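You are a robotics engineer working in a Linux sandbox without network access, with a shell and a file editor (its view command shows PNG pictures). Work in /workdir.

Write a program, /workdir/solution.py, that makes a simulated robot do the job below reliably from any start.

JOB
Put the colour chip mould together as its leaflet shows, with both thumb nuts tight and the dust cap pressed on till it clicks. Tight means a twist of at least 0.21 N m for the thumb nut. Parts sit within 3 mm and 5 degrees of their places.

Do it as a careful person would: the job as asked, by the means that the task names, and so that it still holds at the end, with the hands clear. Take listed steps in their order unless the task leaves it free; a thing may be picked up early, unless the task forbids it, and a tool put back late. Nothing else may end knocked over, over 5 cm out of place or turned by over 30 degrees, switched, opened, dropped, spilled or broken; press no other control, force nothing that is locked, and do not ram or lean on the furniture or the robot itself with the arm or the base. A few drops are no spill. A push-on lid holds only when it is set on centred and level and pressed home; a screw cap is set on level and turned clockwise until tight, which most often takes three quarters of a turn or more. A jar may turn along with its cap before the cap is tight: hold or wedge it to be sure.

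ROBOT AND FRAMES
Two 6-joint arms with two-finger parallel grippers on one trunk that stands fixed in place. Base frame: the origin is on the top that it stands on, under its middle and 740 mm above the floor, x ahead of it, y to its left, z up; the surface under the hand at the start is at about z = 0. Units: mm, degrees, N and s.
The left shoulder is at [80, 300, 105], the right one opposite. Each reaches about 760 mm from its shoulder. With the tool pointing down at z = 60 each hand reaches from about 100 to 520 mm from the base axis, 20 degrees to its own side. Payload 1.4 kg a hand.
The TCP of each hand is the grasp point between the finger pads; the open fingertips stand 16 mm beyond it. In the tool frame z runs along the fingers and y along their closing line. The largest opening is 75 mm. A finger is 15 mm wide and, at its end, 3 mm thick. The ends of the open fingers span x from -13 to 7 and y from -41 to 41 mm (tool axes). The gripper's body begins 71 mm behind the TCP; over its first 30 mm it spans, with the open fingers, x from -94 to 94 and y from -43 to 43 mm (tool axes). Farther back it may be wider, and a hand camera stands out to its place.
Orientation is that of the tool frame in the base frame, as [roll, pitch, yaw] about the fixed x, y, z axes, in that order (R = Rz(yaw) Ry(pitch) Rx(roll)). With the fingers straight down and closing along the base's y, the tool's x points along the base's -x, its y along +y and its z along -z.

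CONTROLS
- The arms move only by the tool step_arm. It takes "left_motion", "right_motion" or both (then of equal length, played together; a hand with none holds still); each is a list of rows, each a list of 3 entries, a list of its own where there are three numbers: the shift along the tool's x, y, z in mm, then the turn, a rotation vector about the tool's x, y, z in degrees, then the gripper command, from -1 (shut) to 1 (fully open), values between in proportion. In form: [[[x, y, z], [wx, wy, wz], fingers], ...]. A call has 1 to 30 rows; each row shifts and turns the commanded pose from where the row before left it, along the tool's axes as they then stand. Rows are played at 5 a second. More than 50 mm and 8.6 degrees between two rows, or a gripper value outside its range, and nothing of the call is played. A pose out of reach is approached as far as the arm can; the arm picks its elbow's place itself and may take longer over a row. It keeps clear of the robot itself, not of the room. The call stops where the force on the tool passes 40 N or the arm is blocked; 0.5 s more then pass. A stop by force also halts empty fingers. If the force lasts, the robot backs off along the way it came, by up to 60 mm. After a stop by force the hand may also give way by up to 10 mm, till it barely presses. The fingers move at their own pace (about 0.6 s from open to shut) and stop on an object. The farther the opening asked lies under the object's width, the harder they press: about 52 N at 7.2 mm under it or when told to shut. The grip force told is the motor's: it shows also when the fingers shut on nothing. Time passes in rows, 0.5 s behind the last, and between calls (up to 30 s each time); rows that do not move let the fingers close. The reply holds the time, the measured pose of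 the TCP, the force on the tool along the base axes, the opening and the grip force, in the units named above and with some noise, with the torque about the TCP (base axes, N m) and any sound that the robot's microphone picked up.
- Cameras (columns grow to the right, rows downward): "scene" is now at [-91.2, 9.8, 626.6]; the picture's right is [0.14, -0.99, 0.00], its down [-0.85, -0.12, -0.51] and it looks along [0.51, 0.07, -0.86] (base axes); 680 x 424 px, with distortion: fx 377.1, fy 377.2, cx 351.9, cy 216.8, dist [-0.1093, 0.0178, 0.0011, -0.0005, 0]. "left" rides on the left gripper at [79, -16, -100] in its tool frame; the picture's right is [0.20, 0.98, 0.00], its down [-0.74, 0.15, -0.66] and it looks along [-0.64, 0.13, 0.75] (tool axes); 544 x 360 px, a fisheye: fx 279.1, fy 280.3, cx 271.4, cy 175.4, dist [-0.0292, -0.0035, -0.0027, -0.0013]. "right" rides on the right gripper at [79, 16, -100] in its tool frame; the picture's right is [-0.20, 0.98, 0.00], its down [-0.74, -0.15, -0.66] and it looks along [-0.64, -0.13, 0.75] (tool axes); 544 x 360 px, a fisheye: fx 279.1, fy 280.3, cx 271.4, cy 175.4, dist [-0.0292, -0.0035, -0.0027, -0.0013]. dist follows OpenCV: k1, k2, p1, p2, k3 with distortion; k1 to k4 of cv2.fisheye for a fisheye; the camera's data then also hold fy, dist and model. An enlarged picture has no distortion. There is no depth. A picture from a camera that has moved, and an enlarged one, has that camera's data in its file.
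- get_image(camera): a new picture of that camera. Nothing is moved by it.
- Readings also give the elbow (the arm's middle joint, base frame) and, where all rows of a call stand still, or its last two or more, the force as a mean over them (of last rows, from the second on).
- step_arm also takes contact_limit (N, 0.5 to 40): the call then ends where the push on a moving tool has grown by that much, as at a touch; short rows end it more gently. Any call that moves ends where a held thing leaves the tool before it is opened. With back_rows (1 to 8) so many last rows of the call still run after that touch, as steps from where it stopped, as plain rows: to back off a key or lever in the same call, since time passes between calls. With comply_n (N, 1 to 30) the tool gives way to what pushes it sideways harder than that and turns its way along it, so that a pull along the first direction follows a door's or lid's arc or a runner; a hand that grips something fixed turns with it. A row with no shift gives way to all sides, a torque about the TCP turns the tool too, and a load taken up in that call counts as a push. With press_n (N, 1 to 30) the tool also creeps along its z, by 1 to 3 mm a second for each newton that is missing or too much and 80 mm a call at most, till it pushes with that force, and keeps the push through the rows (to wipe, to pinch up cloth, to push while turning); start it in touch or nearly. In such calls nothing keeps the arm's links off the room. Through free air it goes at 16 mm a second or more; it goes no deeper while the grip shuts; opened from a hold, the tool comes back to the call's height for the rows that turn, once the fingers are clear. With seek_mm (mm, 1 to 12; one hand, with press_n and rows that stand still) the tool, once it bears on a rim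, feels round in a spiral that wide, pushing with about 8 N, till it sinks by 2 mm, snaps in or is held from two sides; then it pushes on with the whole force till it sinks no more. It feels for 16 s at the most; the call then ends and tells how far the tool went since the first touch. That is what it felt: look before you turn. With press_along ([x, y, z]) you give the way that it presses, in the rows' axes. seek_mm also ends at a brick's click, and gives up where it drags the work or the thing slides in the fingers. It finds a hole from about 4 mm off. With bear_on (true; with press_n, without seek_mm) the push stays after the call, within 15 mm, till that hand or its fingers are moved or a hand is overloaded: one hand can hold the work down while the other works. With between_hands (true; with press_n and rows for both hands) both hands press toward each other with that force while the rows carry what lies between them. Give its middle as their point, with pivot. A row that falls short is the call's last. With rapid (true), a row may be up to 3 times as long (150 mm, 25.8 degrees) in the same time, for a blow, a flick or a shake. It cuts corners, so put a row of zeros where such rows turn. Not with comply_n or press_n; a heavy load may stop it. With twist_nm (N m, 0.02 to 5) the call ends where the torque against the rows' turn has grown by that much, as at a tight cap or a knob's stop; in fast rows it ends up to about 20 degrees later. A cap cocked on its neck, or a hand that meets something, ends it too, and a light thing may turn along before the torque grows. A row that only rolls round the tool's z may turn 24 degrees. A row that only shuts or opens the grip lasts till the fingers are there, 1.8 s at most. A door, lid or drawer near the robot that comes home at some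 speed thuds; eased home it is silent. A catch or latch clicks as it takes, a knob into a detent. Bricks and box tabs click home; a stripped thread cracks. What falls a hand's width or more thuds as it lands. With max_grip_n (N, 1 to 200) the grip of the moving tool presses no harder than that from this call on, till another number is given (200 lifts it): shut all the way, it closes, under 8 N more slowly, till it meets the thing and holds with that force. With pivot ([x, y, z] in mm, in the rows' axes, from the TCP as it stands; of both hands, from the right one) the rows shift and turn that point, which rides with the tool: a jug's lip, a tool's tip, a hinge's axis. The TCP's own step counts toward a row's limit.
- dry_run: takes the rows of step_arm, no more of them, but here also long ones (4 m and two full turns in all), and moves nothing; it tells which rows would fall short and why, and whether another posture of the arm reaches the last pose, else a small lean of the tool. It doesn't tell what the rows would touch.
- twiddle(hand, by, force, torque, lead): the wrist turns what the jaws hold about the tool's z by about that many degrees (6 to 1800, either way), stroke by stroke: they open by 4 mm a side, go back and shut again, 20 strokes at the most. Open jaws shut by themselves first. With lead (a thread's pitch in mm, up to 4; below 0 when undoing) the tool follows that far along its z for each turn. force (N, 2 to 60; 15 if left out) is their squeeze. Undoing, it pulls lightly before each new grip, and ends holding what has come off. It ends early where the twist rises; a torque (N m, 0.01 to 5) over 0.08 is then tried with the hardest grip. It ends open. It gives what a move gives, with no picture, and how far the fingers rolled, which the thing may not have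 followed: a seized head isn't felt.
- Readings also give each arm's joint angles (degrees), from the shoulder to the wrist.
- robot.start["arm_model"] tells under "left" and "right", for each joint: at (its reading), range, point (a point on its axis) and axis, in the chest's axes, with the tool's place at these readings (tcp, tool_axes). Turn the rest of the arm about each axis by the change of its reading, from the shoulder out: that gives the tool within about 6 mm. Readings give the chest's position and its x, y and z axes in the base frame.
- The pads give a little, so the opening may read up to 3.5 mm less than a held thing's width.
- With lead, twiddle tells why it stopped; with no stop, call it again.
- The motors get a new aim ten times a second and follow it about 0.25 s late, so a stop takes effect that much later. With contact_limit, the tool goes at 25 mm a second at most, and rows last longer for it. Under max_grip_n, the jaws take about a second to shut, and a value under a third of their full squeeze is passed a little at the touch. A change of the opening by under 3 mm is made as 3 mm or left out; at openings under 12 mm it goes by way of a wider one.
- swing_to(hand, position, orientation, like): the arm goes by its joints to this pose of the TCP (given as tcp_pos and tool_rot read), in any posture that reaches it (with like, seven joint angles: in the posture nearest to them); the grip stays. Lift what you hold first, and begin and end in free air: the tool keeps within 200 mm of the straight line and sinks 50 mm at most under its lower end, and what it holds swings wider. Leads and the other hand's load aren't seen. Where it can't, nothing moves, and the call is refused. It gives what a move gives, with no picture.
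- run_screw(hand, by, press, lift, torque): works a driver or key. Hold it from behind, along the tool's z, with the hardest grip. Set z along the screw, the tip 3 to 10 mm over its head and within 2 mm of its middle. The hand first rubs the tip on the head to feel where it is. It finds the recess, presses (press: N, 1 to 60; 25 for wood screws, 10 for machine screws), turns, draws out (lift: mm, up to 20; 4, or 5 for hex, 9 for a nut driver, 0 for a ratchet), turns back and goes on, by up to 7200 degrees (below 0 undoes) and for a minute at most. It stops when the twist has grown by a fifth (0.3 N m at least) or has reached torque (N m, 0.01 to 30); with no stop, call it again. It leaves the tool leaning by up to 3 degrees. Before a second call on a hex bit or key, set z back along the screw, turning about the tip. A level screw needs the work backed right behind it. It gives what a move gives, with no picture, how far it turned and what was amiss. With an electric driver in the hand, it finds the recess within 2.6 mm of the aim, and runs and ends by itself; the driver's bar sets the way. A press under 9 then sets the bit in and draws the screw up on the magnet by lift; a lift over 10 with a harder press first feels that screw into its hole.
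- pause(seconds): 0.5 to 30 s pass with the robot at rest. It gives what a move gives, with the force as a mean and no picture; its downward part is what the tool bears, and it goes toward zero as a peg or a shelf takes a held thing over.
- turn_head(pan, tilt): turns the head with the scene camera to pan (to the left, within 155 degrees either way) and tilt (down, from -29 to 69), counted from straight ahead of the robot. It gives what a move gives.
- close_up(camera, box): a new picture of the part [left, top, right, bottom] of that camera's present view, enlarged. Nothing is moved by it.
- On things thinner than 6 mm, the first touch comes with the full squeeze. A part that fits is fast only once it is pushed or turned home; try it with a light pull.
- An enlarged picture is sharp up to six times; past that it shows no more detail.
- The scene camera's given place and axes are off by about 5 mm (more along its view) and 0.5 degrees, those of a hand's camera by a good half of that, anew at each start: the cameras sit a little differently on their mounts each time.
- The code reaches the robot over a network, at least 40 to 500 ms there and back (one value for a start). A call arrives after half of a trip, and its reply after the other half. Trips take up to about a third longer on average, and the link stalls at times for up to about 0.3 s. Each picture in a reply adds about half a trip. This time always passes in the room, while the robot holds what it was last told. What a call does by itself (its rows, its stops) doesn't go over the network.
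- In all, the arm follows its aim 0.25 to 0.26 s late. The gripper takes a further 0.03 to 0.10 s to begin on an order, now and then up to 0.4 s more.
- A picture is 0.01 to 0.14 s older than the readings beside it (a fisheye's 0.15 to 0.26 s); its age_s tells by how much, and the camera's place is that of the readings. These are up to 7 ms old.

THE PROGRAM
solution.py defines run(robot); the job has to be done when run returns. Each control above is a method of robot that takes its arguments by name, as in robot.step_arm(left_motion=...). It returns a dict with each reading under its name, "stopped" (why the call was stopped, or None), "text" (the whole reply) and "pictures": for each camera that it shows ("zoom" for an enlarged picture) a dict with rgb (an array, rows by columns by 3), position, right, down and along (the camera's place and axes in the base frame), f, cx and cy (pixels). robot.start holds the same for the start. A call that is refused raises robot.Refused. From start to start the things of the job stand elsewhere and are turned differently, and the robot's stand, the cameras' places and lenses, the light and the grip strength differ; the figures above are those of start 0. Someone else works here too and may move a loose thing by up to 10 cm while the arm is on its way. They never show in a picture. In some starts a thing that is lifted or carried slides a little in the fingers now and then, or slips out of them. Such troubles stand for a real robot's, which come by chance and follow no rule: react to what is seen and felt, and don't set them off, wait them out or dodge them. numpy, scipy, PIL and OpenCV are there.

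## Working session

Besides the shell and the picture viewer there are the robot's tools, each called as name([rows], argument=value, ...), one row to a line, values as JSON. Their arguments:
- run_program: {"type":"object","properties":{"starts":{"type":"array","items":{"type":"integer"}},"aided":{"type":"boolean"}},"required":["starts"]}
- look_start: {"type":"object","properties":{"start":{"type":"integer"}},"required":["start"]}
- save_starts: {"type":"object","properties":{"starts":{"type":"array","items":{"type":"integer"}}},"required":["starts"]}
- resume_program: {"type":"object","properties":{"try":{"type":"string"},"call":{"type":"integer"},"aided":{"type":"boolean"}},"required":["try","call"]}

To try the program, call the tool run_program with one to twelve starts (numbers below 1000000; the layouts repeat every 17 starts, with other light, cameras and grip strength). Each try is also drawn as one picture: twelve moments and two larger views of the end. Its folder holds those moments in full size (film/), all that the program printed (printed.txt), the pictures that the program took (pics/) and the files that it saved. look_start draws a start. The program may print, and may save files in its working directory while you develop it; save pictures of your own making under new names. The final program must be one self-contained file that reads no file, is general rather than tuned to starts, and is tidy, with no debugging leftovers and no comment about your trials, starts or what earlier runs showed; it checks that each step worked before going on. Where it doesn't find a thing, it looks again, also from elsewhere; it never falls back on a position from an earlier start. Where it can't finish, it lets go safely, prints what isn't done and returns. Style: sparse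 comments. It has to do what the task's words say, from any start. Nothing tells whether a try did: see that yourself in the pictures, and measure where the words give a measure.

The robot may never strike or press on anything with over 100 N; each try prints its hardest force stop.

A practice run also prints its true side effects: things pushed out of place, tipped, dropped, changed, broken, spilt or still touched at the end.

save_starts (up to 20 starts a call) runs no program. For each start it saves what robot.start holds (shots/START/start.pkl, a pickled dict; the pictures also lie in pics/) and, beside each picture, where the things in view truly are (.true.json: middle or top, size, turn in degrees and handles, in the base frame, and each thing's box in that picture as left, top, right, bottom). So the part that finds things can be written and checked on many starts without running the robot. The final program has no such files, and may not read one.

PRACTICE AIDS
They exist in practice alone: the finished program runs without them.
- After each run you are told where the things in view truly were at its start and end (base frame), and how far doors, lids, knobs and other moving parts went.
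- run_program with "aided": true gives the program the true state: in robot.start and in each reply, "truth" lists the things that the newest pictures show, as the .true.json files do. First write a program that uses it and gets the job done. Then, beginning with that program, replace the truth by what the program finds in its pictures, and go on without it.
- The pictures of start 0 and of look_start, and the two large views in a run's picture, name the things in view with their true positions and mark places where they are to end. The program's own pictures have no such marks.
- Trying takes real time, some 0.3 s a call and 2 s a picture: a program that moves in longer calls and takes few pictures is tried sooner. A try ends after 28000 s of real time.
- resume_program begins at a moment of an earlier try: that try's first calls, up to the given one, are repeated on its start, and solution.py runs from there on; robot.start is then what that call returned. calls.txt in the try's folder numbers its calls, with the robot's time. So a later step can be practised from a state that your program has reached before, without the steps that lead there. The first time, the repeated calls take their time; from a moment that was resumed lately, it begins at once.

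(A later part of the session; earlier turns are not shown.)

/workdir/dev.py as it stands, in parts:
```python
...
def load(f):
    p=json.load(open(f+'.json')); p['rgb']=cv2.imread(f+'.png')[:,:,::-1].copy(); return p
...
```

```bash
cd /workdir; cat src/g_look.py
```

```text
# ---------------------------------------------------------------- finding things

class Lost(Failed):
    """A part is not where it was believed to be."""

    def __init__(self, part):
        super().__init__(f'the {part.kind.name} is not where it was')
        self.part = part


class Lookout:
    """Knows the things in the room and finds them."""

    def __init__(self, robot):
        self.robot, self.belief = robot, Belief()
        self.head = Head(robot, self.belief)
        self.arms = [Arm(robot, name, self.belief) for name in ('left', 'right')]
        self.things, self.misled = [], []
        self.board = self.bolster = None
        self.add(STAND, np.eye(4), 0, 0)

    def add(self, kind, T, shifts, turns):
        self.things.append(Thing(self.belief, kind, T, spread(T, shifts, turns)))
        return self.things[-1]

    def forget(self, thing):
        for other in [other for other in self.things if other.parent is thing]:
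            self.forget(other)
        self.things.remove(thing)
        self.misled.append((thing.kind, thing.T[:3, 3]))

    def room(self):
        return self.things

    def mould(self):
        """The bolster and the parts that sit on it."""
        return [self.bolster] + [thing for thing in self.things if isinstance(thing.parent, Thing)]

    def loose(self, *kinds):
        return [thing for thing in self.things if thing.kind in kinds and not thing.parent]

    def missing(self, kind):
        return kind.count - sum(thing.kind is kind for thing in self.things)

    @staticmethod
    def outline(thing, margin=0.0):
        points = thing.shape.points
        return apply(thing.T, corners(points.min(0) - margin, points.max(0) + margin))

    def screen(self, view, thing, apart=()):
        """Notes in the view what may hide this thing."""
        hands = [arm for arm in self.arms if arm is view.camera and (thing is None or thing.kind is not FINGERS)]
        view.block([other for other in hands + self.things[1:] if other not in (thing, *apart)])

    def observe(self, thing, view, least=0.55):
        """Fits the thing where it is expected and learns from it if the picture bears it out."""
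        self.screen(view, thing)
        fit = self.belief.match(thing, view)
        good = fit.score > least and fit.surprise < 40
        if good:
            self.belief.learn(thing, view, fit)
        return good

    def floor(self, point, part=None):
        """The height of the highest top that lies under a point."""
        plumb = point - np.outer(range(0, 60, 3), UP)
        return max((apply(thing.T, solid.points)[:, 2].max() for thing in self.things[1:]
                    if thing is not part and (thing.parent or thing.kind in (BOARD, BOLSTER, PLATE))
                    for solid in thing.shape.solids if solid.distance(apply(inv(thing.T), plumb)).min() < 0.5),
                   default=0.0)

    def settle(self, part, T, view, doubt):
        """Takes the part to be at T, but resting on what lies under it."""
        kind = part.kind
        if kind.turned:
            T = max(T @ kind.alike[::24], key=lambda T: T[2, 2])
            T = pose(T[:3, 3]) @ spin(z=np.degrees(np.arctan2(T[1, 2], T[0, 2]))) @ spin(y=angle(T[:3, 2], UP))
        up = max([*T[:3, :3].T, *-T[:3, :3].T], key=lambda v: v[2])
        flat = angle(up, UP) < 4
        if flat:
            T = pose(T[:3, 3], swing(up, UP) @ T[:3, :3])
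        levels = [self.floor(point, part) for point in T[:3, 3] + ring(0, 0, 0, doubt + 4, 8)]
        if kind is PLATE:
            levels = [max(self.floor(apply(T, (x, 0, 0)), part) for x in range(-70, 71, 5))]
        sunk = min((level - kind.bottom(T) for level in levels), key=abs)
        if abs(sunk) < doubt + 5:
            T = pose(view.at_height(T[:3, 3], T[2, 3] + sunk), T[:3, :3])
        sure = flat and abs(sunk) < doubt + 5 and np.ptp(levels) < 2
        part.put(T, spread(T, (doubt, doubt, 0.6 if sure else 4), (0.4, 0.4, 4) if flat else 4))

    @staticmethod
    def guesses(kind, view, point, floor):
        """All the ways that a part may lie on that floor and be seen at this point."""
        return [pose(view.at_height(point, floor + T[2, 3]), T[:3, :3]) for T in kind.stances]

    def inspect(self, arm, part):
        """Finds from close by how a loose part lies, and whether a missing one lies near it."""
        kind, at = part.kind, part.T[:3, 3]
        view = arm.look(at + corners([-kind.radius - 25] * 3, [kind.radius + 25] * 3) * (1, 1, 0.3))
        self.screen(view, part)
        hits = sweep(kind, kind.shape, [part.T, *self.guesses(kind, view, at, kind.bottom(part.T))], view, 20)
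        fit = polish(kind, kind.shape, hits, view, part.T)
        if not self.plausible(kind, fit, view, [other for other in self.loose(*PARTS[1:]) if other is not part]):
            raise Lost(part)
        self.settle(part, fit.T, view, 4)
        if not self.observe(part, view):
            raise Lost(part)
        for other in PARTS[1:]:
            self.scan(other, [view], least=0.68)

    def plausible(self, kind, fit, view, others):
        """Whether a fit has clear edges and the right colour, and isn't just one of the others."""
        body = view.cover([apply(fit.T, solid.points) for solid in kind.shape.solids])
        taken = view.cover([apply(thing.T, solid.points) for thing in others
                            for solid in thing.shape.solids[thing is self.board:]])
        return (fit.score > 0.5 and fit.seen > 2.5 * kind.radius
                and view.tints[kind.colour][body].mean() > 0.3 and taken[body].mean() < 0.6)

    def seeds(self, kind, view, strict):
        """Points, each with the floor under it, where edges of this kind's colour are not yet explained."""
        scale = view.scale(view.at_height(view.eye[:3, 3] + view.eye[:3, 2], 10))
        known = [thing for thing in self.things if thing.kind in (STAND, LEAFLET)
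                 or strict and not (kind is BOLSTER and thing in self.mould())]
        bodies = [apply(thing.T, solid.points) for thing in known
                  for solid in thing.shape.solids[{STAND: 2, BOARD: 1}.get(thing.kind, 0):]]
        bodies += [body for arm in self.arms for body in arm.bodies()[-7 * (arm is view.camera):]]
        tint = cv2.dilate(view.tints[kind.colour].astype(np.uint8), np.ones((5, 5))) > 0
        found = []
        for uv in view.knots(tint & ~view.cover(bodies, 3 * scale), (2 + 0.7 * kind.half[1]) * scale)[:12]:
            ray = view.ray(uv)
            if ray[2] < -0.3:
                line = [view.at_height(view.eye[:3, 3] + ray, z) for z in range(75, 9, -5)]
                point = next((p for p in line if p[2] < self.floor(p) + 12), line[-1])
                if -30 < point[0] < 540 and abs(point[1] - self.board.T[1, 3]) < 500:
                    found.append((point, min(self.floor(point), BOARD_TOP if kind is BOLSTER else 99)))
        return found

    def candidates(self, kind, shape, views, strict):
        """Fits of this kind with their views, the best first; places that have misled before count less."""
        def merit(entry):
            doubts = sum(norm(entry[0].T[:3, 3] - spot) < 20 for other, spot in self.misled if other is kind)
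            return entry[0].evidence - 0.12 * min(doubts, 2) * entry[0].seen

        def whole(fit, view):
            return fit.seen and view.inside(view.pixels(apply(fit.T, shape.points))).mean() > 0.6

        seeds, found = [], []
        for view in views:
            self.screen(view, None, self.mould() if kind is BOLSTER else ())
            seeds += [(np.abs(view.pixels(point) / view.size - 0.5).max(), point, floor, view)
                      for point, floor in self.seeds(kind, view, strict)]
        seeds.sort(key=lambda seed: seed[0])
        for i, (_, point, floor, view) in enumerate(seeds):
            if all(seed[3] is view or norm(seed[1] - point) > 0.4 * kind.radius for seed in seeds[:i]):
                hits = sweep(kind, shape, self.guesses(kind, view, point, floor), view, 0.75 * kind.radius + 4)
                found.append((polish(kind, shape, hits[:3], view, fully=False), hits, view))
        best = []
        for fit, hits, view in sorted(found, key=lambda entry: -entry[0].seen * (entry[0].score - 0.3)):
            near = 0.6 * kind.radius * view.scale(fit.T[:3, 3])
            if whole(fit, view) and len(best) < 2 * kind.count + 2 and all(
                    norm(np.diff(view.pixels([fit.T[:3, 3], other.T[:3, 3]]), axis=0)) > near for other, _ in best):
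                best.append((polish(kind, shape, [fit.T, *hits[3:]], view), view))
        return [entry for entry in sorted(best, key=merit, reverse=True) if merit(entry) > 0 and whole(*entry)]

    def scan(self, kind, views, strict=True, least=0.56):
        """Adds the missing parts of this kind that the views show; unless strict, also on or before other things."""
        for fit, view in self.candidates(kind, kind.shape, views, strict) if self.missing(kind) else ():
            others = self.loose(*PARTS[1:]) + (self.loose(BOARD, PLATE) + self.mould() if strict else [])
            if self.missing(kind) and fit.score > least and self.plausible(kind, fit, view, others):
                part = self.add(kind, fit.T, 0, 0)
                self.settle(part, fit.T, view, 10)
                self.observe(part, view, 0.5)

    def tiles(self):
        """Close-ups from the head that cover the table round the board."""
        return [self.head.look(apply(self.board.T, corners((-130, -140, 0), (130, 140, 50)) + (x, y, 0)))
                for x in (-185, 75) for y in (-260, 0, 260)]

    def scan_closely(self, kinds, tiles, strict=True):
        """Scans the sharpest close-ups of all that the tiles leave unexplained."""
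        views = []
        for point, _ in [seed for kind in kinds for tile in tiles for seed in self.seeds(kind, tile, strict)]:
            if not any(view.inside(view.pixels(point), 90).all() for view in views):
                views.append(self.head.look([point]))
        for kind in kinds:
            self.scan(kind, tiles if kind is PLATE else views, strict)

    def locate_bolster(self, views):
        """Finds the bolster with all that it carries."""
        shape = bolster_shape()
        for thing in self.mould()[1:]:
            shape.join(thing.shape, inv(self.bolster.T) @ thing.T)
        for fit, view in self.candidates(BOLSTER, shape, views, True)[:1]:
            if fit.score > 0.55:
                self.bolster = self.bolster or self.add(BOLSTER, fit.T, 0, 0)
                self.settle(self.bolster, min(fit.T @ BOLSTER.alike, key=lambda T: norm(twist_to(T, self.bolster.T)[3:])),
                            view, 10)
                self.observe(self.bolster, view, 0.45)
                return True
        return False

    def locate_board(self, view):
        patches = view.patches('blue', BOARD_TOP)
        if patches:
            middle, size, yaw = cv2.minAreaRect(patches[0])
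            T = shift(*middle) @ spin(z=(yaw + 90 * (size[0] > size[1]) + 90) % 180 - 90)
            self.board = self.board or self.add(BOARD, T, 0, 0)
            self.board.put(T, spread(T, (8, 12, 0), (0, 0, 1.5)))
        return bool(patches)

    def locate_cloths(self, view):
        """Notes the heaps of cloth beside the board as mounds."""
        for rim in view.patches('orange', 0):
            rim, layers = np.c_[rim, np.zeros(len(rim))], []
            for z, share in ((0, 0.95), (35, 0.9), (70, 0.7)):
                cut = cv2.intersectConvexConvex(*(np.float32(view.at_height(rim, h)[:, :2]) for h in (0, z + 1)))[1]
                if cut is not None:
                    layers += [(*p, z) for p in cut.mean(0) + share * (cut[:, 0] - cut.mean(0))]
            if layers[-1][2]:
                self.add(CLOTH, np.eye(4), 0, 0).shape = Shape(4.0, [Solid(layers)])

    def free_spots(self, part):
        """A few places on the board that lie well clear of everything."""
        probe = Shape(1.0, [block((-1, -1, 0), (1, 1, 1))])
        grid = [apply(self.board.T, (x, y, 15)) for x in range(-105, 106, 30) for y in range(-270, 271, 30)]
        others = [thing for thing in self.things[1:] if thing is not part]
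        shapes = [(Shape(1.0, thing.shape.solids[thing is self.board:]), thing.T) for thing in others]
        free = np.array([min(gap(probe, pose(p), shape, T, 70) for shape, T in shapes) for p in grid])
        merit = np.where(free > part.kind.radius + 12, free - 0.1 * norm(grid - self.bolster.T[:3, 3], axis=1), -np.inf)
        spots = []
        while len(spots) < 5 and np.isfinite(merit.max()):
            spots.append(grid[merit.argmax()][:2])
            merit[norm(np.array(grid)[:, :2] - spots[-1], axis=1) < 80] = -np.inf
        return spots
```

```bash
cd /workdir; cat src/h_job.py src/h_znuts.py
```

```text
# ---------------------------------------------------------------- handling

class Seat:
    """A place for a part on what fills another seat.

    The part enters depth mm above it, from aside mm along its x, and may later go travel mm farther down.
    """

    def __init__(self, kind, under, local, depth, aside=0.0, travel=0.0):
        self.kind, self.under, self.local = kind, under, local
        self.depth, self.aside, self.travel = depth, aside, travel
        self.part = None

    @property
    def host(self):
        return self.under.part

    @property
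    def T(self):
        return self.host.T @ self.local

    def nearest(self, part):
        """The pose in this seat that is nearest to the part's."""
        sunk = np.clip(-apply(inv(self.T), part.T[:3, 3])[2], 0, self.travel)
        return min(self.T @ shift(z=-sunk) @ self.kind.alike, key=lambda T: norm(twist_to(T, part.T)[3:]))

    def has(self, part, mm, degrees):
        T = self.nearest(part)
        return norm((T - part.T)[:3, 3]) < mm and self.kind.turn_between(T, part.T) < degrees


class Hands(Lookout):
    """Takes parts and sets them into their seats."""

    def __init__(self, robot):
        super().__init__(robot)
        self.planner = Planner(self.arms, self.room)
        self.parked = set()

    def travel(self, arm, goal, least_lift=0):
        self.parked.discard(arm)
        for leg in self.planner.path(arm, goal, least_lift):
            arm.trace(leg, 45)

    def park(self, arm):
        if arm not in self.parked:
            aside = np.clip((self.board.T[1, 3] if self.board else 0) + 200 * arm.side, -300, 300)
            heading = spin(z=np.degrees(np.arcsin(aside / 330)))
            self.travel(arm, shift(60, 300 * arm.side) @ heading @ shift(330, 0, 190) @ spin(y=160), 8)
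            self.parked.add(arm)

    def use(self, arm):
        for other in self.arms:
            if other is not arm:
                self.park(other)

    def peer(self, arm, point, yaw=0, lean=0, roll=0):
        """Brings the arm's camera over the point; tells whether it could."""
        heading = np.degrees(np.arctan2(*(point - arm.chain.point[0])[1::-1]))
        for outward in (0, 10, 20, 30, 40, -15, -30):
            R = (spin(z=heading) @ spin(y=-outward) @ spin(z=yaw) @ spin(y=180 + lean) @ spin(x=roll))
            T = pose(point - apply(R, arm.seat[:3, 3] + (230 + outward) * unit(np.array([-0.42, 0, 0.9])))) @ R
            T = raised(T, max(0, 105 - apply(T, arm.shape.points)[:, 2].min()))
            if np.isfinite(self.planner.rough_costs(arm, T[None], 0)) and self.planner.clearance(arm.shape, T, 30) > 20:
                self.use(arm)
                self.travel(arm, T)
                return True
        return False

    def calibrate(self, arm):
        """Learns the errors of the arm and its camera from the fingers and the bolster."""
        fingers = Thing(self.belief, FINGERS, arm.T, np.zeros((6, 6)))
        fingers.put(arm.T, np.zeros((6, 6)), arm)
        for *attitude, opening in ((0, 0, 0, 70), (60, 15, -8, 40), (10, -22, 8, 15), (-60, 5, 8, 55)):
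            arm.grip(opening)
            if self.peer(arm, self.bolster.T[:3, 3], *attitude):
                view = arm.look(np.r_[self.outline(self.bolster), apply(arm.T, [(0, 0, -25)])])
                fingers.shape = arm.shape
                self.observe(fingers, view, 0.45)
                self.observe(self.bolster, view)

    def rests(self, part):
        """Poses on free spots of the board in which the part may be put down to be gripped anew."""
        kind = part.kind
        faces = kind.faces if (part.T @ kind.alike)[:, 2, 2].max() < 0.5 else kind.faces[:1]
        poses = [spin(z=yaw) @ face for face in faces
                 for yaw in range(0, 1 if kind.turned and face[2, 2] ** 2 > 0.5 else 360, 30)]
        return [shift(x, y, BOARD_TOP - kind.bottom(T)) @ T for x, y in self.free_spots(part) for T in poses]

    def plan(self, part, seats):
        return self.planner.plan(part, [seat.T for seat in seats], self.rests(part))

    def approach(self, part, seats):
        """Looks at the part from close by and settles on a way to grip it."""
        move = self.plan(part, seats)
        for _ in range(4):
            arm, hover = move.arm, drawn_back(part.T @ move.take, Planner.HOVER)
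            self.use(arm)
            self.travel(arm, hover)
            arm.grip(min(75, move.width + 25))
            self.inspect(arm, part)
            move = self.plan(part, seats)
            off = twist_to(hover, drawn_back(part.T @ move.take, Planner.HOVER))
            if move.arm is arm and norm(off[:3]) < 25 and norm(off[3:]) < 25:
                return move
        raise Lost(part)

    def take(self, part, move):
        arm = move.arm

        def at(height):
            return drawn_back(part.T @ move.take, height)

        arm.grip(move.opening[0])
        arm.go(at(Planner.HOVER - 10), 3)
        arm.go(at(apply(part.T, part.shape.points)[:, 2].max() - apply(at(0), PAD)[2] + 7), 1.5)
        part.loosen((1, 1, 0), (0, 0, 1))
        if not self.observe(part, arm.look(self.outline(part, 4))):
            raise Lost(part)
        arm.go(at(4), 1.0)
        arm.go(at(0), 0.8)
        arm.grip(0, part.kind.squeeze)
        if abs(arm.opening - move.width + 1.5) > 3.5:
            arm.grip(move.opening[0])
            raise Lost(part)
        held, closing = inv(arm.T) @ part.T, move.take[:3, 1]
        held = pose(held[:3, 3] * (1, 0, 1), swing(held[:3, :3] @ closing, (0, 1, 0)) @ held[:3, :3])
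        part.put(arm.T @ held, spread(held, (1.2, 0.3, 1.2), (0.7, 2, 0.7)), arm)
        arm.load, arm.origin = part, arm.T
        arm.go(drawn_back(arm.T, Planner.HOVER), 3, step=12)
        self.check_load(arm, arm.look(self.outline(part, 6)))

    def check_load(self, arm, view):
        """Finds how the part now lies in the fingers."""
        part = arm.load
        for slid in (1, 4, 10):
            self.belief.fade(part.own, 1, spread(part.local, (slid, 0.1, slid), (0.2, 2.5 * slid, 0.2)))
            if arm.opening > 3 and self.observe(part, view, 0.5):
                return
        raise Failed(f'the {part.kind.name} is not seen in the hand')

    def tool_for(self, goal, move):
        """The tool's pose that brings its load to the goal."""
        part = move.arm.load
        T = goal @ move.leave @ inv(move.take)
        if part.kind.turned:
            R = (goal @ move.leave @ part.local)[:3, :3]
            T = pose(T[:3, 3], swing(R[:, 2], T[:3, 2]) @ R)
        return T @ inv(part.local)

    def release(self, arm, opening, up=UP):
        part, arm.load, arm.lag = arm.load, None, np.zeros(3)
        part.put(part.T, spread(part.T, 2, 3))
        arm.trace([raised(arm.T, -1)])
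        arm.grip(opening)
        arm.trace([pose(up * (Planner.HOVER + 5)) @ arm.T], 8)

    def lower(self, arm, T, spare):
        """Lowers the load toward the tool's pose T till it bears on something."""
        arm.go(raised(T, spare), 1.5)
        for height in np.linspace(spare, -4, int(spare / 6) + 2)[1:]:
            arm.trace([raised(T, height)], 2.5)
            if arm.T[2, 3] - T[2, 3] > height + 5:
                break

    def put_down(self, move):
        arm = move.arm
        self.travel(arm, raised(self.tool_for(move.goal, move), Planner.HOVER - 15))
        self.check_load(arm, arm.look(self.outline(arm.load, 6)))
        self.lower(arm, self.tool_for(move.goal, move), 5)
        self.release(arm, move.opening[1])

    def put_back(self, arm):
        """Returns the load to where it was taken; forgets it if it has left the fingers."""
        part = arm.load
        arm.grip(0)
        if arm.opening < 3:
            arm.load = None
            self.forget(part)
            return
        arm.trace([raised(arm.T, 30)], 8)
        self.travel(arm, raised(arm.origin, Planner.HOVER))
        self.lower(arm, arm.origin, 20)
        self.release(arm, arm.opening + 10)

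    def sight_mould(self, view, host=None):
        """Learns from the view where the mould stands, and a host part on it."""
        for shifted in (0.5, 4, 12):
            self.bolster.loosen((shifted, shifted, 0), (0, 0, shifted / 2))
            if any([self.observe(thing, view, 0.5) for thing in self.mould()[::-1] if thing.kind in (PLATE, BOLSTER)]):
                return host and host.kind not in (PLATE, BOLSTER) and self.observe(host, view)
        raise Lost(self.bolster)

    def stir(self, arm, T, radius):
        """Circles round T, to let the load find its way in."""
        hold, kind = pose(arm.load.T[:3, 3]), arm.load.kind
        twist = 0 if kind.turned else 50 * radius / kind.radius ** 1.2
        a = np.linspace(0, 4 * np.pi, 17)
        size = np.abs(np.sin(a / 4)) ** 0.5
        arm.trace([shift(*(radius * k * np.array([np.cos(b), np.sin(b)]))) @ hold
                   @ spin(z=twist * k * np.sin(1.5 * b)) @ inv(hold) @ T for b, k in zip(a, size)])

    def height(self, arm, seat):
        return apply(inv(seat.T), arm.load.T[:3, 3])[2]

    def push_in(self, arm, seat, at):
        """Lowers the load step by step; the soft arm presses with about 0.7 N for each mm that it lags."""
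        height, stuck = self.height(arm, seat), 0
        while height > (2.3 if stuck else 1.0):
            inside = height < seat.depth - 3
            if stuck > (3 if inside else 1):
                return False
            if stuck:
                self.stir(arm, at(height - (1 + 6 * stuck if inside else 4.5)), 2 if inside else 3.5)
            else:
                arm.trace([at(max(height - (12 if inside else 8), -5))], 3)
            height, before = self.height(arm, seat), height
            stuck = 0 if height < before - 1.5 else stuck + 1
        return True

    def insert(self, move, seat):
        arm, part, depth = move.arm, move.arm.load, seat.depth

        def at(height, aside=0.0):
            return self.tool_for(seat.T @ shift(aside, 0, height), move) @ shift(*offset)

        def sight(points):
            view = arm.look(np.r_[points, self.outline(part, 3)])
            self.check_load(arm, view)
            self.sight_mould(view, seat.host)

        top = apply(self.bolster.T, self.bolster.shape.points)[:, 2].max()
        peek, offset = shift(y=45 * arm.side * (part.kind is PLATE)), (0, 0)
        self.travel(arm, at(max(depth + 25, top + 8 - part.kind.bottom(seat.T)), seat.aside) @ peek)
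        sight(self.outline(self.bolster))
        for offset in ((0, 0), (1.6, 0), (-1.6, 0), (0, 0), (0, 1.3), (0, -1.3), (3, 0), (-3, 0)):
            if arm.chain.slack(arm.joints(at(0))) < 1 or self.planner.clearance(arm.shape, at(0), 1, [part]) < -1:
                raise Failed(f'the {part.kind.name} has slid too far in the fingers')
            arm.go(at(depth + 7 + 4 * seat.aside, seat.aside) @ peek, 1.2, step=8)
            sight(apply(seat.T, corners(-part.kind.half - 15, part.kind.half + 15)))
            if seat.aside or part.kind is PLATE:
                arm.go(at(depth + 6, seat.aside), 1.2, 2, step=6)
            for height in (4, 2.5):
                arm.go(at(depth + height, -0.1 * seat.aside), 0.5, 2)
            if self.push_in(arm, seat, at):
                return
            arm.trace([at(depth + 8)], 5)
        raise Failed(f'the {part.kind.name} does not go in')

    def confirm(self, view, part, seat):
        """Looks whether the part sits in the seat, and notes what it finds."""
        self.sight_mould(view, seat.host)
        T = seat.nearest(part)
        part.put(T, spread(T, (0.8, 0.8, 1.5), 1.2), seat.host)
        if self.observe(part, view) and seat.has(part, 2.8, 4.5):
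            T = seat.nearest(part)
            T = moved(T, twist_to(T, part.T) * (0.6, 0.6, 0, 0, 0, 0.6))
            part.put(T, spread(T, (0.4, 0.4, 0.2), (0.2, 0.2, 0.5)), seat.host)
            seat.part = part
        else:
            part.put(part.T, spread(part.T, 3, 5))
        return seat.part

    def views_of(self, thing):
        """Yields pictures of the thing from several sides."""
        for yaw, lean in ((0, 10), (70, 0), (-70, 0)):
            for arm in sorted(self.arms, key=lambda arm: arm in self.parked):
                if self.peer(arm, thing.T[:3, 3], yaw, lean):
                    yield arm.look(self.outline(thing, max(0, 50 - thing.kind.radius)))
                    break

    def face_axis(self, T, span):
        """The arm that best points down the z axis of T, its pose there, and how far it can roll either way."""
        options = []
        for arm in self.arms:
            tools = np.array([T @ spin(y=180) @ spin(z=a) for a in range(0, 360, 10)])
            costs = self.planner.rough_costs(arm, tools, -100) + (arm in self.parked)
            for i in np.argsort(np.abs(arm.joints(tools)[:, 5]))[:13]:
                for n in range(span // 10 + 1):
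                    worst = costs[np.arange(i - n, i + n + 1) % 36].max()
                    options.append((worst - 2 * n, arm, tools[i], 10 * n))
        cost, *best = min(options, key=lambda option: option[0])
        if not np.isfinite(cost):
            raise Failed('no hand reaches the mould from above')
        return best


class Nut:
    """A thumb nut on its stud, and the arm's hold on it."""
    PITCH = 1.25
    TRAVEL = 2120   # degrees from the stud's end to just short of the plate

    def __init__(self, hands, seat):
        self.hands, self.seat, self.part, self.turned = hands, seat, seat.part, 0.0
        self.arm = self.facing = self.span = None

    def tool(self, roll):
        return pose(apply(self.part.T, (0, 0, 12)), self.facing[:3, :3]) @ spin(z=roll)

    def look(self):
        """Checks that the nut has come down as far as it was turned."""
        view = self.arm.look(self.hands.outline(self.part, 40))
        self.hands.sight_mould(view)
        for doubt in (0.2, 3):
            self.part.loosen((0.2, 0.2, doubt), 0)
            if self.hands.observe(self.part, view, 0.5):
                seen = (self.seat.local - self.part.local)[2, 3] / self.PITCH * 360
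                self.turned = seen if abs(seen - self.turned) > 400 else self.turned
                return
        raise Lost(self.part)

    def work(self, tight):
        """Winds the nut down, and tightens it if asked to."""
        self.arm, self.facing, self.span = self.hands.face_axis(self.part.T @ shift(z=12), 100)
        self.hands.use(self.arm)
        self.arm.grip(39)
        self.hands.travel(self.arm, self.tool(-self.span) @ shift(z=-30))
        self.look()
        self.arm.go(self.tool(-self.span) @ shift(z=-14), 1.5)
        self.wind()
        if tight:
            self.tighten()
        self.arm.grip(39)
        self.arm.trace([self.arm.T @ shift(z=-35)], 10)
        self.look()
        if self.turned < self.TRAVEL - 500:
            raise Failed('a thumb nut is not down')

    @property
    def roll(self):
        return twist_to(self.facing, self.arm.T)[5]

    def swing_to(self, roll, **options):
        rolls = np.linspace(self.roll, roll, int(abs(roll - self.roll) / 7.5) + 2)[1:]
        self.arm.trace([self.tool(a) for a in rolls], **options)

    def note(self, by):
        self.turned += by
        self.part.local = shift(z=-self.PITCH * by / 360) @ self.part.local

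    def seize(self, squeeze):
        arm = self.arm
        if self.roll > 5 - self.span:
            arm.grip(39)
            self.swing_to(-self.span)
            self.look()
        arm.lag = arm.lag * (0, 0, 1)
        arm.go(self.tool(-self.span), 1.5, 3)
        arm.grip(0, squeeze)
        if abs(arm.opening - 26.5) > 2.5:
            raise Failed('a thumb nut is not in the fingers')

    def wind(self):
        for _ in range(3 * self.TRAVEL // (2 * self.span)):
            if self.turned > self.TRAVEL - 10:
                return
            self.seize(25)
            start = self.roll
            try:
                self.swing_to(min(self.span, start + max(0, self.TRAVEL - self.turned)), twist_nm=0.25)
            except Failed:
                if self.turned + self.roll - start > self.TRAVEL - 400:
                    return
            finally:
                self.note(self.roll - start)
        raise Failed('a thumb nut does not run down')

    def tighten(self):
        """Turns in small steps till the twist is well over what is asked, or nearly so and the fingers slip."""
        arm, most, beyond = self.arm, 0.0, 0.0
        for _ in range(6):
            self.seize(200)
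            start = roll = self.roll
            twist = 0.0
            try:
                while roll < self.span - 12 and most < 0.42 and beyond < 40:
                    step = np.clip((0.45 - twist) / 0.036, 3, 12)
                    roll, beyond = roll + step, beyond + step * (most > 0.33)
                    arm.trace([self.tool(roll)], still=2)
                    twist = arm.reply[arm.name + '_ft_torque'][2]
                    most = max(most, twist)
            finally:
                self.note(self.roll - start)
            if most > 0.42 or beyond >= 40:
                return
        raise Failed('a thumb nut does not get tight')
```

```bash
cd /workdir; cat src/i_job.py z_debug.py z_exp.py dev.py mkstate.py lg.sh ed.py build.sh
```

```text
# ---------------------------------------------------------------- the job

class Job(Hands):
    def __init__(self, robot):
        super().__init__(robot)
        ends = np.eye(4), spin(z=180)
        self.base = base = Seat(BOLSTER, None, np.eye(4), 0)
        inserts = [Seat(INSERT, base, end @ shift(28.5, 0, 1), 12, 3.5) for end in ends]
        plate = Seat(PLATE, base, shift(z=21), 32.3)
        bush = Seat(BUSH, plate, shift(z=10.2), 13.8)
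        self.seats = [Seat(RUNNER, base, shift(z=1), 12), *inserts,
                      *(Seat(CORE_PIN, insert, shift(9.3, 11, 12), 14) for insert in inserts),
                      *(Seat(GUIDE_PIN, base, end @ shift(58, -16, 9), 12) for end in ends), plate,
                      *(Seat(NUT, base, end @ shift(80, 0, 44.4), 10.9, travel=7.5) for end in ends), bush,
                      Seat(RING, bush, shift(z=2.3), 20.2), Seat(CAP, bush, shift(z=18.8), 6.2, travel=1.8)]
        self.reviewed = self.clicked = False
        self.nuts, self.turns = {}, 0

    def overview(self):
        """Parks the arms and turns the head to the board."""
        for arm in self.arms:
            self.park(arm)
        return self.head.face(self.board.T[:3, 3])

    def survey(self):
        view = View(self.head.lens, self.head)
        for y in (0, 400, -400, None):
            if self.locate_board(view):
                break
            if y is None:
                raise Failed('the kit board is not in sight')
            view = self.head.face((300, y))
        view = self.overview()
        self.locate_board(view)
        self.observe(self.board, view, 0.45)
        self.observe(self.add(LEAFLET, self.board.T @ shift(182, 0, 2), (8, 25, 0), (0, 0, 3)), view, 0.45)
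        self.locate_cloths(view)
        tiles = self.find_bolster()
        self.scan(PLATE, tiles)
        self.scan_closely(PARTS[1:], tiles)

    def find_bolster(self):
        for pan in (0, 120, -120):
            self.overview()
            self.head.face(self.board.T[:3, 3] + (0, pan, 0))
            tiles = self.tiles()
            if self.locate_bolster(tiles):
                return tiles
        raise Failed('the bolster is not in sight')

    def find(self, kind):
        """Looks with the head, then with the hands, till a loose part of this kind is known."""
        for strict in (True, False):
            if not self.loose(kind):
                self.overview()
                self.scan_closely([kind], self.tiles(), strict)
        for y in (0, 170, 340, -170, -340):
            for x in (130, -40, -210):
                point = apply(self.board.T, (x, y, BOARD_TOP))
                arm = self.arms[int(point[1] < 0)]
                if not self.loose(kind) and self.peer(arm, point):
                    self.scan(kind, [arm.look(point + corners([-110, -110, 0], [110, 110, 30]))], False, 0.62)
        if not self.loose(kind):
            raise Failed(f'no {kind.name} is in sight')

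    def forget(self, thing):
        super().forget(thing)
        for seat in self.seats:
            if seat.part is thing:
                seat.part = None
                self.turns = 0 if seat.kind is NUT else self.turns

    def free_hands(self):
        for arm in self.arms:
            if arm.load:
                self.put_back(arm)
            elif arm not in self.parked:
                arm.grip(min(75, arm.opening + 10))
                arm.trace([drawn_back(arm.T, np.clip(130 - arm.T[2, 3], 0, 50))], 10)

    def recover(self, trouble):
        """Frees the hands after a mishap and finds what has gone astray."""
        self.free_hands()
        if isinstance(trouble, Lost) and trouble.part is self.bolster:
            self.find_bolster()
        elif isinstance(trouble, Lost) and trouble.part in self.things:
            self.forget(trouble.part)

    def install(self, kind, seats):
        """Brings a part of this kind one move nearer to one of the seats."""
        self.find(kind)
        for part in self.loose(kind):
            for seat in seats:
                if seat.has(part, 9, 15) and any(self.confirm(view, part, seat) for view in self.views_of(part)):
                    return
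        part = min(self.loose(kind), key=lambda part: self.plan(part, seats).cost)
        move = self.approach(part, seats)
        self.take(part, move)
        if move.seat is None:
            return self.put_down(move)
        arm, seat = move.arm, seats[move.seat]
        arm.snapped = False
        self.insert(move, seat)
        self.release(arm, move.opening[1], seat.T[:3, 2])
        self.clicked = kind is CAP and arm.snapped
        self.confirm(arm.look(self.outline(part, 30)), part, seat)

    def review(self):
        """Checks that all parts set so far are still in their seats."""
        doubtful = [seat for seat in self.seats if seat.part]
        for view in self.views_of(self.bolster):
            self.sight_mould(view)
            for seat in doubtful:
                seat.part.loosen(0.3, 0.3)
            doubtful = [seat for seat in doubtful if not (self.observe(seat.part, view, 0.5) and seat.has(seat.part, 3, 5))]
            if not doubtful:
                break
        for seat in doubtful:
            if seat.part:
                self.forget(seat.part)
        self.reviewed = True

    def screw_down(self, seats):
        """Winds both nuts nearly home before either is tightened, so that the plate stays level."""
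        seat = seats[self.turns % 2]
        if seat.part not in self.nuts:
            self.nuts[seat.part] = Nut(self, seat)
        self.nuts[seat.part].work(tight=self.turns > 0)
        self.turns += 1

    def press(self, cap):
        """Presses the cap with the shut fingers, harder and harder, till it snaps on."""
        arm, facing, _ = self.face_axis(cap.T @ shift(z=24), 0)

        def at(depth):
            return pose(apply(cap.T, (0, 0, 8 - depth)), facing[:3, :3]) @ pose(-PAD)

        def look():
            view = arm.look(self.outline(cap, 45))
            self.sight_mould(view)
            cap.loosen((0.5, 0.5, 1), 0.5)
            if not self.observe(cap, view):
                raise Lost(cap)

        self.use(arm)
        arm.grip(0, 200)
        self.travel(arm, at(-30))
        look()
        arm.go(at(-10), 1.5)
        arm.go(at(-2), 0.7)
        arm.snapped, rest = False, arm.reply[arm.name + '_contact_force'][2]
        for depth in range(8, 100, 6):
            arm.trace([at(depth)], 3, still=2)
            if arm.snapped or arm.reply[arm.name + '_contact_force'][2] > min(35, rest + 31):
                break
        self.clicked = arm.snapped
        arm.trace([at(-30)], 8)
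        look()

    def next_step(self):
        """What is to be done next, in the leaflet's order, and the way to do it."""
        nuts = [seat for seat in self.seats if seat.kind is NUT]
        for seat in self.seats:
            if seat.kind is BUSH and self.turns < 4:
                return f'turning the thumb nuts, round {self.turns + 1}', lambda: self.screw_down(nuts)
            if seat.kind is PLATE and not self.reviewed:
                return 'checking the parts under the top plate', self.review
            if not seat.part:
                seats = [other for other in self.seats if other.kind is seat.kind and not other.part]
                return f'setting in the {seat.kind.name}', lambda: self.install(seat.kind, seats)
        if not self.clicked:
            return 'pressing the dust cap on', lambda: self.press(self.seats[-1].part)

    def build(self):
        tries, trouble = Counter(), None
        while step := self.next_step():
            name, action = step
            tries[name] += 1
            if tries[name] > 20:
                raise Failed(f'{name} and all after it ({trouble})')
            try:
                if trouble:
                    trouble = self.recover(trouble)
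                else:
                    action()
            except (Failed, self.robot.Refused) as failure:
                trouble = failure

    def assemble(self):
        self.survey()
        self.base.part = self.bolster
        for arm in self.arms:
            self.calibrate(arm)
        self.build()

    def withdraw(self):
        self.free_hands()
        for arm in self.arms:
            self.park(arm)


def run(robot):
    job = Job(robot)
    try:
        job.assemble()
        print('The mould is together, its nuts are tight and the cap has clicked.')
    except (Failed, robot.Refused) as trouble:
        print('Not done:', trouble)
    try:
        job.withdraw()
    except (Failed, robot.Refused) as trouble:
        print('The hands are not parked:', trouble)


# ---- dev only: logging
import time as _time, pickle as _pickle
_N=[0];_LOG=open('log.txt','w');_T0=_time.time()
np.set_printoptions(suppress=True,linewidth=200,precision=1)
def _p(*a): print('%5.0f'%(_time.time()-_T0),*a,file=_LOG,flush=True)
def _save(view,items,label):
    im=np.clip(view.rgb,0,255).astype(np.uint8)
    for shape,T,col in items:
        rows=view.outline(shape,T)
        if len(rows):
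            for u,v in view.pixels(apply(T,rows[:,:3])): im[int(round(v)),int(round(u))]=col
    im=np.ascontiguousarray(im[:,:,::-1]);_N[0]+=1
    cv2.putText(im,'%d %s'%(_N[0],label),(4,18),0,.6,(0,255,255),1);cv2.imwrite('o%03d.jpg'%_N[0],im,[1,92]);return _N[0]
def _wrap(cls,name,after=None,before=None):
    f=getattr(cls,name)
    def g(self,*a,**k):
        if before: before(self,*a,**k)
        r=f(self,*a,**k)
        if after: after(r,self,*a,**k)
        return r
    setattr(cls,name,g)
_TR=[[]]
def _tr(kind,T):
    c=[t for t in _TR[0] if 'centre' in t and kind.name in t['name']]
    if not c: return ''
    t=min(c,key=lambda t:norm(T[:3,3]-t['centre']));return 'TRUE %s t%s y%s'%(np.array(t['centre']).astype(int),t.get('tilt'),t.get('yaw'))
def _match(fit,self,thing,view):
    T=thing.T;d=twist_to(T,fit.T);R=T[:3,:3]
    n=_save(view,[(thing.shape,T,(255,0,0)),(thing.shape,fit.T,(0,255,0))],'%s %.2f'%(thing.kind.name,fit.score))
    _p('  o%d %s score %.2f seen %.0f sur %.0f d'%(n,thing.kind.name,fit.score,fit.seen,fit.surprise),R@d[:3],R@d[3:],'at',fit.T[:3,3],_tr(thing.kind,fit.T))
_wrap(Belief,'match',_match)
_polish=polish
def polish(kind,shape,hits,view,favourite=None,fully=True):
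    flips=fully
    fit=_polish(kind,shape,hits,view,favourite,flips)
    if isinstance(view.camera,Arm) and flips and (favourite is not None or fit.score>.6):
        n=_save(view,[(shape,fit.T,(0,255,0))],'polish %s %.2f'%(kind.name,fit.score))
        _p('  o%d polish %s %.2f'%(n,kind.name,fit.score),fit.T[:3,3],'axis',fit.T[:3,2]*10,_tr(kind,fit.T))
    return fit
def _plan(m,self,part,*a):
    T=part.T@m.take;G=m.goal@m.leave
    _p('plan',part.kind.name,m.arm.name,'cost %.1f'%m.cost,'from',T[:3,3],'z',T[:3,2]*10,'to',G[:3,3],'z',G[:3,2]*10,'seat',m.seat,m.opening)
_wrap(Planner,'plan',_plan)
_wrap(Arm,'grip',lambda r,s,o,*a:_p('  grip',s.name,o,'->',s.opening,s.reply[s.name+'_grasp_force']))
def _go(r,s,T,*a,**k): _p('  go',T[:3,3],'miss',s.T[:3,3]-T[:3,3],turn_of(s.T[:3,:3]@T[:3,:3].T),'lag',s.lag)
_wrap(Arm,'go',_go)
_wrap(Hands,'height',lambda r,s,arm,seat:_p('  height %.1f'%r,'off',apply(inv(seat.T),arm.load.T[:3,3])[:2],'F',arm.reply[arm.name+'_contact_force']))
_wrap(Hands,'stir',before=lambda s,arm,T,r:_p('  stir',r))
_wrap(Hands,'check_load',lambda r,s,arm,v:_p('  held',arm.load.local[:3,3],'axis',arm.load.local[:3,2]*57.3))
def _inst(r,s,view,part,seat): _p('INSTALLED' if seat.part else 'NOT SEATED',part.kind.name,twist_to(seat.T,part.T),'clock',view.camera.reply['clock'],'call',_CALLS[0])
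_wrap(Hands,'confirm',_inst)
_wrap(Job,'recover',before=lambda s,t:_p('TROUBLE',t,'call',_CALLS[0]))
_CALLS=[0]
class _Count:
    def __init__(s,r): s._r=r
    def __getattr__(s,n):
        f=getattr(s._r,n)
        if n in('start','Refused'): return f
        def g(*a,**k):
            _CALLS[0]+=1;r=f(*a,**k)
            if r.get('pictures'): _TR[0]=r.get('truth') or []
            return r
        return g
_run=run
_STATE=None
class _P(_pickle.Pickler):
    def persistent_id(s,o):
        if isinstance(o,_Count): return 'robot'
        if isinstance(o,(type,Kind)):
            return next((k for k,v in globals().items() if v is o and k[0]!='_'),None)
        if isinstance(o,Shape):
            return next((k+'.shape' for k,v in globals().items() if isinstance(v,Kind) and v.shape is o),None)
def _dump(job,tag):
    job.calls=_CALLS[0]
    for c in (job.head,*job.arms):
        c.lens=dict(c.lens);c.lens['rgb']=np.zeros(c.lens['rgb'].shape,np.uint8)
    for a in job.arms: a.reply={k:v for k,v in a.reply.items() if k not in('pictures','truth')}
    with open('state_%d.pkl'%_CALLS[0],'wb') as f: _P(f).dump(job)
    _p('STATE',tag,_CALLS[0])
def run(robot):
    robot=_Count(robot)
    if _STATE is None: return _run(robot)
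    import io,zlib,base64
    class U(_pickle.Unpickler):
        def persistent_load(s,k): return robot if k=='robot' else eval(k)
    job=U(io.BytesIO(zlib.decompress(base64.b64decode(_STATE)))).load();_CALLS[0]=job.calls
    try: _resumed(job)
    except Failed as t: print('Not done:',t)
def _resumed(job): job.build();job.withdraw()
_LAST=[None]
def _step(r,s):
    key=(r and r[0],sum(bool(x.part) for x in s.seats))
    if key!=_LAST[0] and not any(a.load for a in s.arms): _LAST[0]=key;_dump(s,r and r[0])
_wrap(Job,'next_step',_step)
_wrap(Nut,'look',lambda r,s:_p('  nut turned %.0f z %.2f'%(s.turned,s.part.local[2,3])))
_wrap(Nut,'tighten',lambda r,s:_p('TIGHT',s.arm.name,s.span,'turned %.0f'%s.turned,_TW[-14:]))
_TW=[]
_wrap(Arm,'note',lambda r,s,reply:_TW.append(reply[s.name+'_ft_torque'][2]))
_wrap(Job,'press',lambda r,s,cap:_p('PRESS',s.clicked,cap.local[:3,3]))
_wrap(Job,'review',lambda r,s:_p('REVIEW',[bool(x.part) for x in s.seats[:7]]))
_wrap(Job,'withdraw',before=lambda s:_p('END',s.next_step() and s.next_step()[0],'cpu %.0f'%_time.process_time(),'clock',s.arms[0].reply['clock'],'calls',_CALLS[0]))
_TROUBLES=[0]
def _cap(s,t):
    _TROUBLES[0]+=1
    if _TROUBLES[0]>_MAXT: _p('END too many troubles','cpu %.0f'%_time.process_time());raise SystemExit('too many troubles')
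_MAXT=7
_wrap(Job,'recover',before=_cap)
def _note(r,s,reply):
    for line in reply.get('text','').split('\n'):
        if 'heard' in line: _p('  SOUND',line,reply[s.name+'_contact_force'])
    if reply.get('stopped'): _p('  STOPPED',reply['stopped'])
_wrap(Arm,'note',_note)
_wrap(Hands,'calibrate',lambda r,s,arm:_p('CAL',arm.name,s.belief.x[arm.lens_slots]))
def _truthcheck(r,s):
    th=[t for t in s.robot.get_image(camera='scene').get('truth',[]) if 'centre' in t]
    tb=[t for t in th if 'bolster' in t['name']]
    out='SURVEY missing %s'%[k.name for k in PARTS if s.missing(k)]
    if tb:
        off=s.bolster.T[:3,3]-(np.array(tb[0]['centre'])-(0,0,12));out+=' off %s'%off
        for p in s.loose(*PARTS):
            d=min([norm(p.T[:3,3]-off-t['centre']) for t in th if t['name']==p.kind.name]+[999])
            if d>15: out+=' FALSE %s %s'%(p.kind.name,p.T[:3,3])
    _p(out)
_wrap(Job,'survey',_truthcheck)
def _scanned(r,s,kind,views,*a,**k):
    if views and isinstance(views[0].camera,Head): _p('scan',kind.name,len(views),[p.T[:3,3].round().tolist() for p in s.loose(kind)])
_wrap(Lookout,'scan',_scanned)

def run(robot):
    job=Job(robot);arm=job.arms[0];rng=np.random.default_rng(1);out=[]
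    q0=arm.q
    while len(out)<420:
        q=np.array([rng.uniform(-60,120),rng.uniform(-30,50),rng.uniform(100,168),0,rng.uniform(35,145),rng.uniform(-115,115)])
        q[3]=np.clip(180-q[1]-q[2]+rng.uniform(-45,35),-85,85)
        T=arm.chain.tool(q)
        if not 10<T[2,3]<130 or T[2,2]>-.55: continue
        mid=q.copy();mid[1:4]=q0[1:4]-(10,0,0)
        qs=[*np.linspace(q0,mid,15)[1:],*np.linspace(mid,q,17)[1:]]
        at=arm.read;rows=[]
        for p in qs:
            to=arm.chain.tool(p);rows.append([*twist_to(at,to).reshape(2,3).tolist(),0.]);at=to
        try: r=robot.dry_run(left_motion=rows)
        except robot.Refused as e: print('refused',e);continue
        out.append((np.array(qs),{k:v for k,v in r.items() if k not in('pictures','truth')}))
    _pickle.dump(out,open('dry.pkl','wb'))
import os
os.environ['OMP_NUM_THREADS']=os.environ['OPENBLAS_NUM_THREADS']='1'
import glob,pickle,json,sys,os
for _f in sorted(glob.glob('/workdir/src/*.py')): exec(compile(open(_f).read(),_f,'exec'),globals())
np.set_printoptions(suppress=True,linewidth=170,precision=2)
def load(f):
    p=json.load(open(f+'.json')); p['rgb']=cv2.imread(f+'.png')[:,:,::-1].copy(); return p
def draw(view,items,k=1,gain=1.0):
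    im=np.clip(view.rgb*gain,0,255).astype(np.uint8)
    if k!=1: im=cv2.resize(im,None,fx=k,fy=k,interpolation=cv2.INTER_CUBIC)
    for it in items:
        shape,T=it[:2]; col=it[2] if len(it)>2 else (0,255,0)
        rows=view.outline(shape,T)
        if len(rows):
            for u,v in (view.pixels(apply(T,rows[:,:3]))+.5)*k-.5: im[int(round(v)),int(round(u))]=col
    return im
def montage(ims,out,cols=3,labels=None,scale=1):
    h=max(i.shape[0] for i in ims);w=max(i.shape[1] for i in ims)
    W=np.zeros((h*((len(ims)+cols-1)//cols),w*min(cols,len(ims)),3),np.uint8)
    for n,i in enumerate(ims):
        i=np.ascontiguousarray(i).astype(np.uint8)
        if labels: cv2.putText(i,str(labels[n]),(4,16),0,.5/min(scale,1)**.5,(255,255,0),1)
        W[(n//cols)*h:(n//cols)*h+i.shape[0],(n%cols)*w:(n%cols)*w+i.shape[1]]=i
    if scale!=1: W=cv2.resize(W,None,fx=scale,fy=scale,interpolation=cv2.INTER_AREA)
    cv2.imwrite(out,W[:,:,::-1])
def rpose(r,h): return pose(r[h+'_tcp_pos'],Rotation.from_euler('xyz',r[h+'_tool_rot'],degrees=True).as_matrix())
class Fixed:
    def __init__(s,T): s.T=T;s.belief=Belief();s.lens_slots=[]
    def eye(s,x,lens): return s.T
def view_of(pic,eye=None): return View(pic,Fixed(camera_pose(pic) if eye is None else eye))
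class FakeRobot:
    def __init__(s,n): s.start=pickle.load(open('/workdir/shots/%d/start.pkl'%n,'rb'))
KINDS={k.name:k for k in(RUNNER,INSERT,CORE_PIN,GUIDE_PIN,PLATE,NUT,BUSH,RING,CAP)}
def survey_log(n):
    return pickle.load(open(glob.glob('/workdir/runs/00[678]_start%d/log.pkl'%n)[0],'rb'))
def truth_of(n):
    D=survey_log(n); out=[]
    for th in [D['start']['truth']]+[e['r'].get('truth',[]) for e in D['log'] if 'r' in e]:
        for t in th:
            if 'centre' in t and not any(o['name']==t['name'] and norm(np.subtract(o['centre'],t['centre']))<4 for o in out): out.append(t)
    return out
def truth_job(n):
    J=Job(FakeRobot(n)); th=truth_of(n)
    by=[t for t in th if t['name']=='top plate'][0]['centre'][1]+20
    J.board=J.add(BOARD,shift(315,by),0,0);J.add(LEAFLET,shift(497,by,2),0,0)
    for t in th:
        if 'yaw' not in t: continue
        T=pose(t['centre'],turn([0,0,t['yaw']]))
        if t['name']=='mould bolster': J.bolster=J.add(BOLSTER,raised(T,-12),1,1)
        elif t['name'] in KINDS: J.add(KINDS[t['name']],T@spin(y=t['tilt'] if KINDS[t['name']].turned else 0),3,5)
    return J
def loadstate(run,n):
    class U(pickle.Unpickler):
        def persistent_load(s,k): return None if k=='robot' else eval(k)
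    return U(open(glob.glob('/workdir/runs/%s*/state_%s.pkl'%(run,n))[-1],'rb')).load()
import sys,glob,zlib,base64
f=glob.glob('runs/%s*/state_%s.pkl'%(sys.argv[1],sys.argv[2]))[-1]
open('z_state.py','w').write('\n_STATE=%r\n'%base64.b64encode(zlib.compress(open(f,'rb').read(),9)));print(f)
#!/bin/bash
# key lines of a run log
for d in "$@"; do for f in runs/$d*/log.txt; do echo "== $f"; grep -E "SURVEY|REVIEW|TROUBLE|INSTALLED|NOT SEATED|STOPPED|SOUND|stir|TIGHT|PRESS|END" $f | cut -c1-${W:-150}; done; done
def sub(f,a,b):
    f='src/'+f if not f.startswith('z_') else f
    s=open(f).read(); assert s.count(a)==1,(f,a[:80],s.count(a)); open(f,'w').write(s.replace(a,b))
def between(f,a,b,new):
    f='src/'+f if not f.startswith('z_') else f
    s=open(f).read(); assert s.count(a)==1,(f,a,s.count(a)); i=s.index(a); j=s.index(b,i+1) if b else len(s); open(f,'w').write(s[:i]+new+s[j:])
#!/bin/bash
# usage: build.sh [extra dev files]
cd /workdir; cat src/*.py "$@" > solution.py; python3 -m py_compile solution.py
```

```bash
cd /workdir; cat > t.py <<'E'
from dev import *
D=pickle.load(open('runs/023_start26/dry.pkl','rb'))
print(len(D))
for q,r in D[:8]:
    print(q[-1]); print(r); print()
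from collections import Counter
import re
print(Counter(re.sub(r'[-\d.]+','N',r['text'])[:300] for q,r in D).most_common(20))
E
python3 t.py | cut -c1-900
```

```text
420
[ 88.99   2.74 137.37  37.94  38.03  58.31]
{'stopped': None, 'text': "left hand would fall short: row 13, 14, 15, 16, 17, 18, 19, 20, 21, 22, 23, 24, 25, 26, 27, 28, 29, 30 (row 13: the arm would meet the robot's body; short by 6.0 mm and 1.0 degrees; no clear posture reaches the last pose from here; it does with the tool turned by [-18.0, -6.0, 23.0] degrees about the base axes)", 'left hand would fall short': "row 13, 14, 15, 16, 17, 18, 19, 20, 21, 22, 23, 24, 25, 26, 27, 28, 29, 30 (row 13: the arm would meet the robot's body; short by 6.0 mm and 1.0 degrees; no clear posture reaches the last pose from here; it does with the tool turned by [-18.0, -6.0, 23.0] degrees about the base axes)"}

[-23.38  -9.01 151.02  71.45  65.84  -3.41]
{'stopped': None, 'text': "left hand would fall short: row 27, 28, 29, 30 (row 27: the arm would meet the robot's body; short by 4.0 mm and 0.0 degrees; no clear posture reaches the last pose from here)", 'left hand would fall short': "row 27, 28, 29, 30 (row 27: the arm would meet the robot's body; short by 4.0 mm and 0.0 degrees; no clear posture reaches the last pose from here)"}

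[ 32.89 -20.73 142.4   85.   120.44  25.99]
{'stopped': None, 'text': "left hand would fall short: row 28, 29, 30 (row 28: the arm would meet the robot's body; short by 11.0 mm and 1.0 degrees; no clear posture reaches the last pose from here)", 'left hand would fall short': "row 28, 29, 30 (row 28: the arm would meet the robot's body; short by 11.0 mm and 1.0 degrees; no clear posture reaches the last pose from here)"}

[-52.87  12.29 131.23  59.69  41.86  32.51]
{'stopped': None, 'text': 'every row is in reach', 'every row is in reach': ''}

[-10.67 -29.43 143.91  43.07 114.19  77.18]
{'stopped': None, 'text': 'every row is in reach', 'every row is in reach': ''}

[ 64.44 -15.71 126.95  57.46  35.64 -54.63]
{'stopped': None, 'text': 'every row is in reach', 'every row is in reach': ''}

[ 65.62 -19.71 125.58  65.6   81.3   37.95]
{'stopped': None, 'text': 'every row is in reach', 'every row is in reach': ''}

[-40.25 -13.74 119.3   75.58  69.55 -43.  ]
{'stopped': None, 'text': 'every row is in reach', 'every row is in reach': ''}

[('every row is in reach', 295), ("left hand would fall short: row N (row N: the arm would meet the robot's body; short by N mm and N degrees; no clear posture reaches the last pose from here; it does with the tool turned by [N, N, N] degrees about the base axes)", 15), ("left hand would fall short: row N, N, N, N, N, N, N, N, N, N, N, N, N, N, N, N, N, N, N (row N: the arm would meet the robot's body; short by N mm and N degrees; no clear posture reaches the last pose from here; it does with the tool turned by [N, N, N] degrees about the base axes)", 11), ("left hand would fall short: row N, N (row N: the arm would meet the robot's body; short by N mm and N degrees; no clear posture reaches the last pose from here; it does with the tool turned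 by [N, N, N] degrees about the base axes)", 9), ("left hand would fall short: row N, N (row N: the arm would meet the robot's body; short by N mm
```

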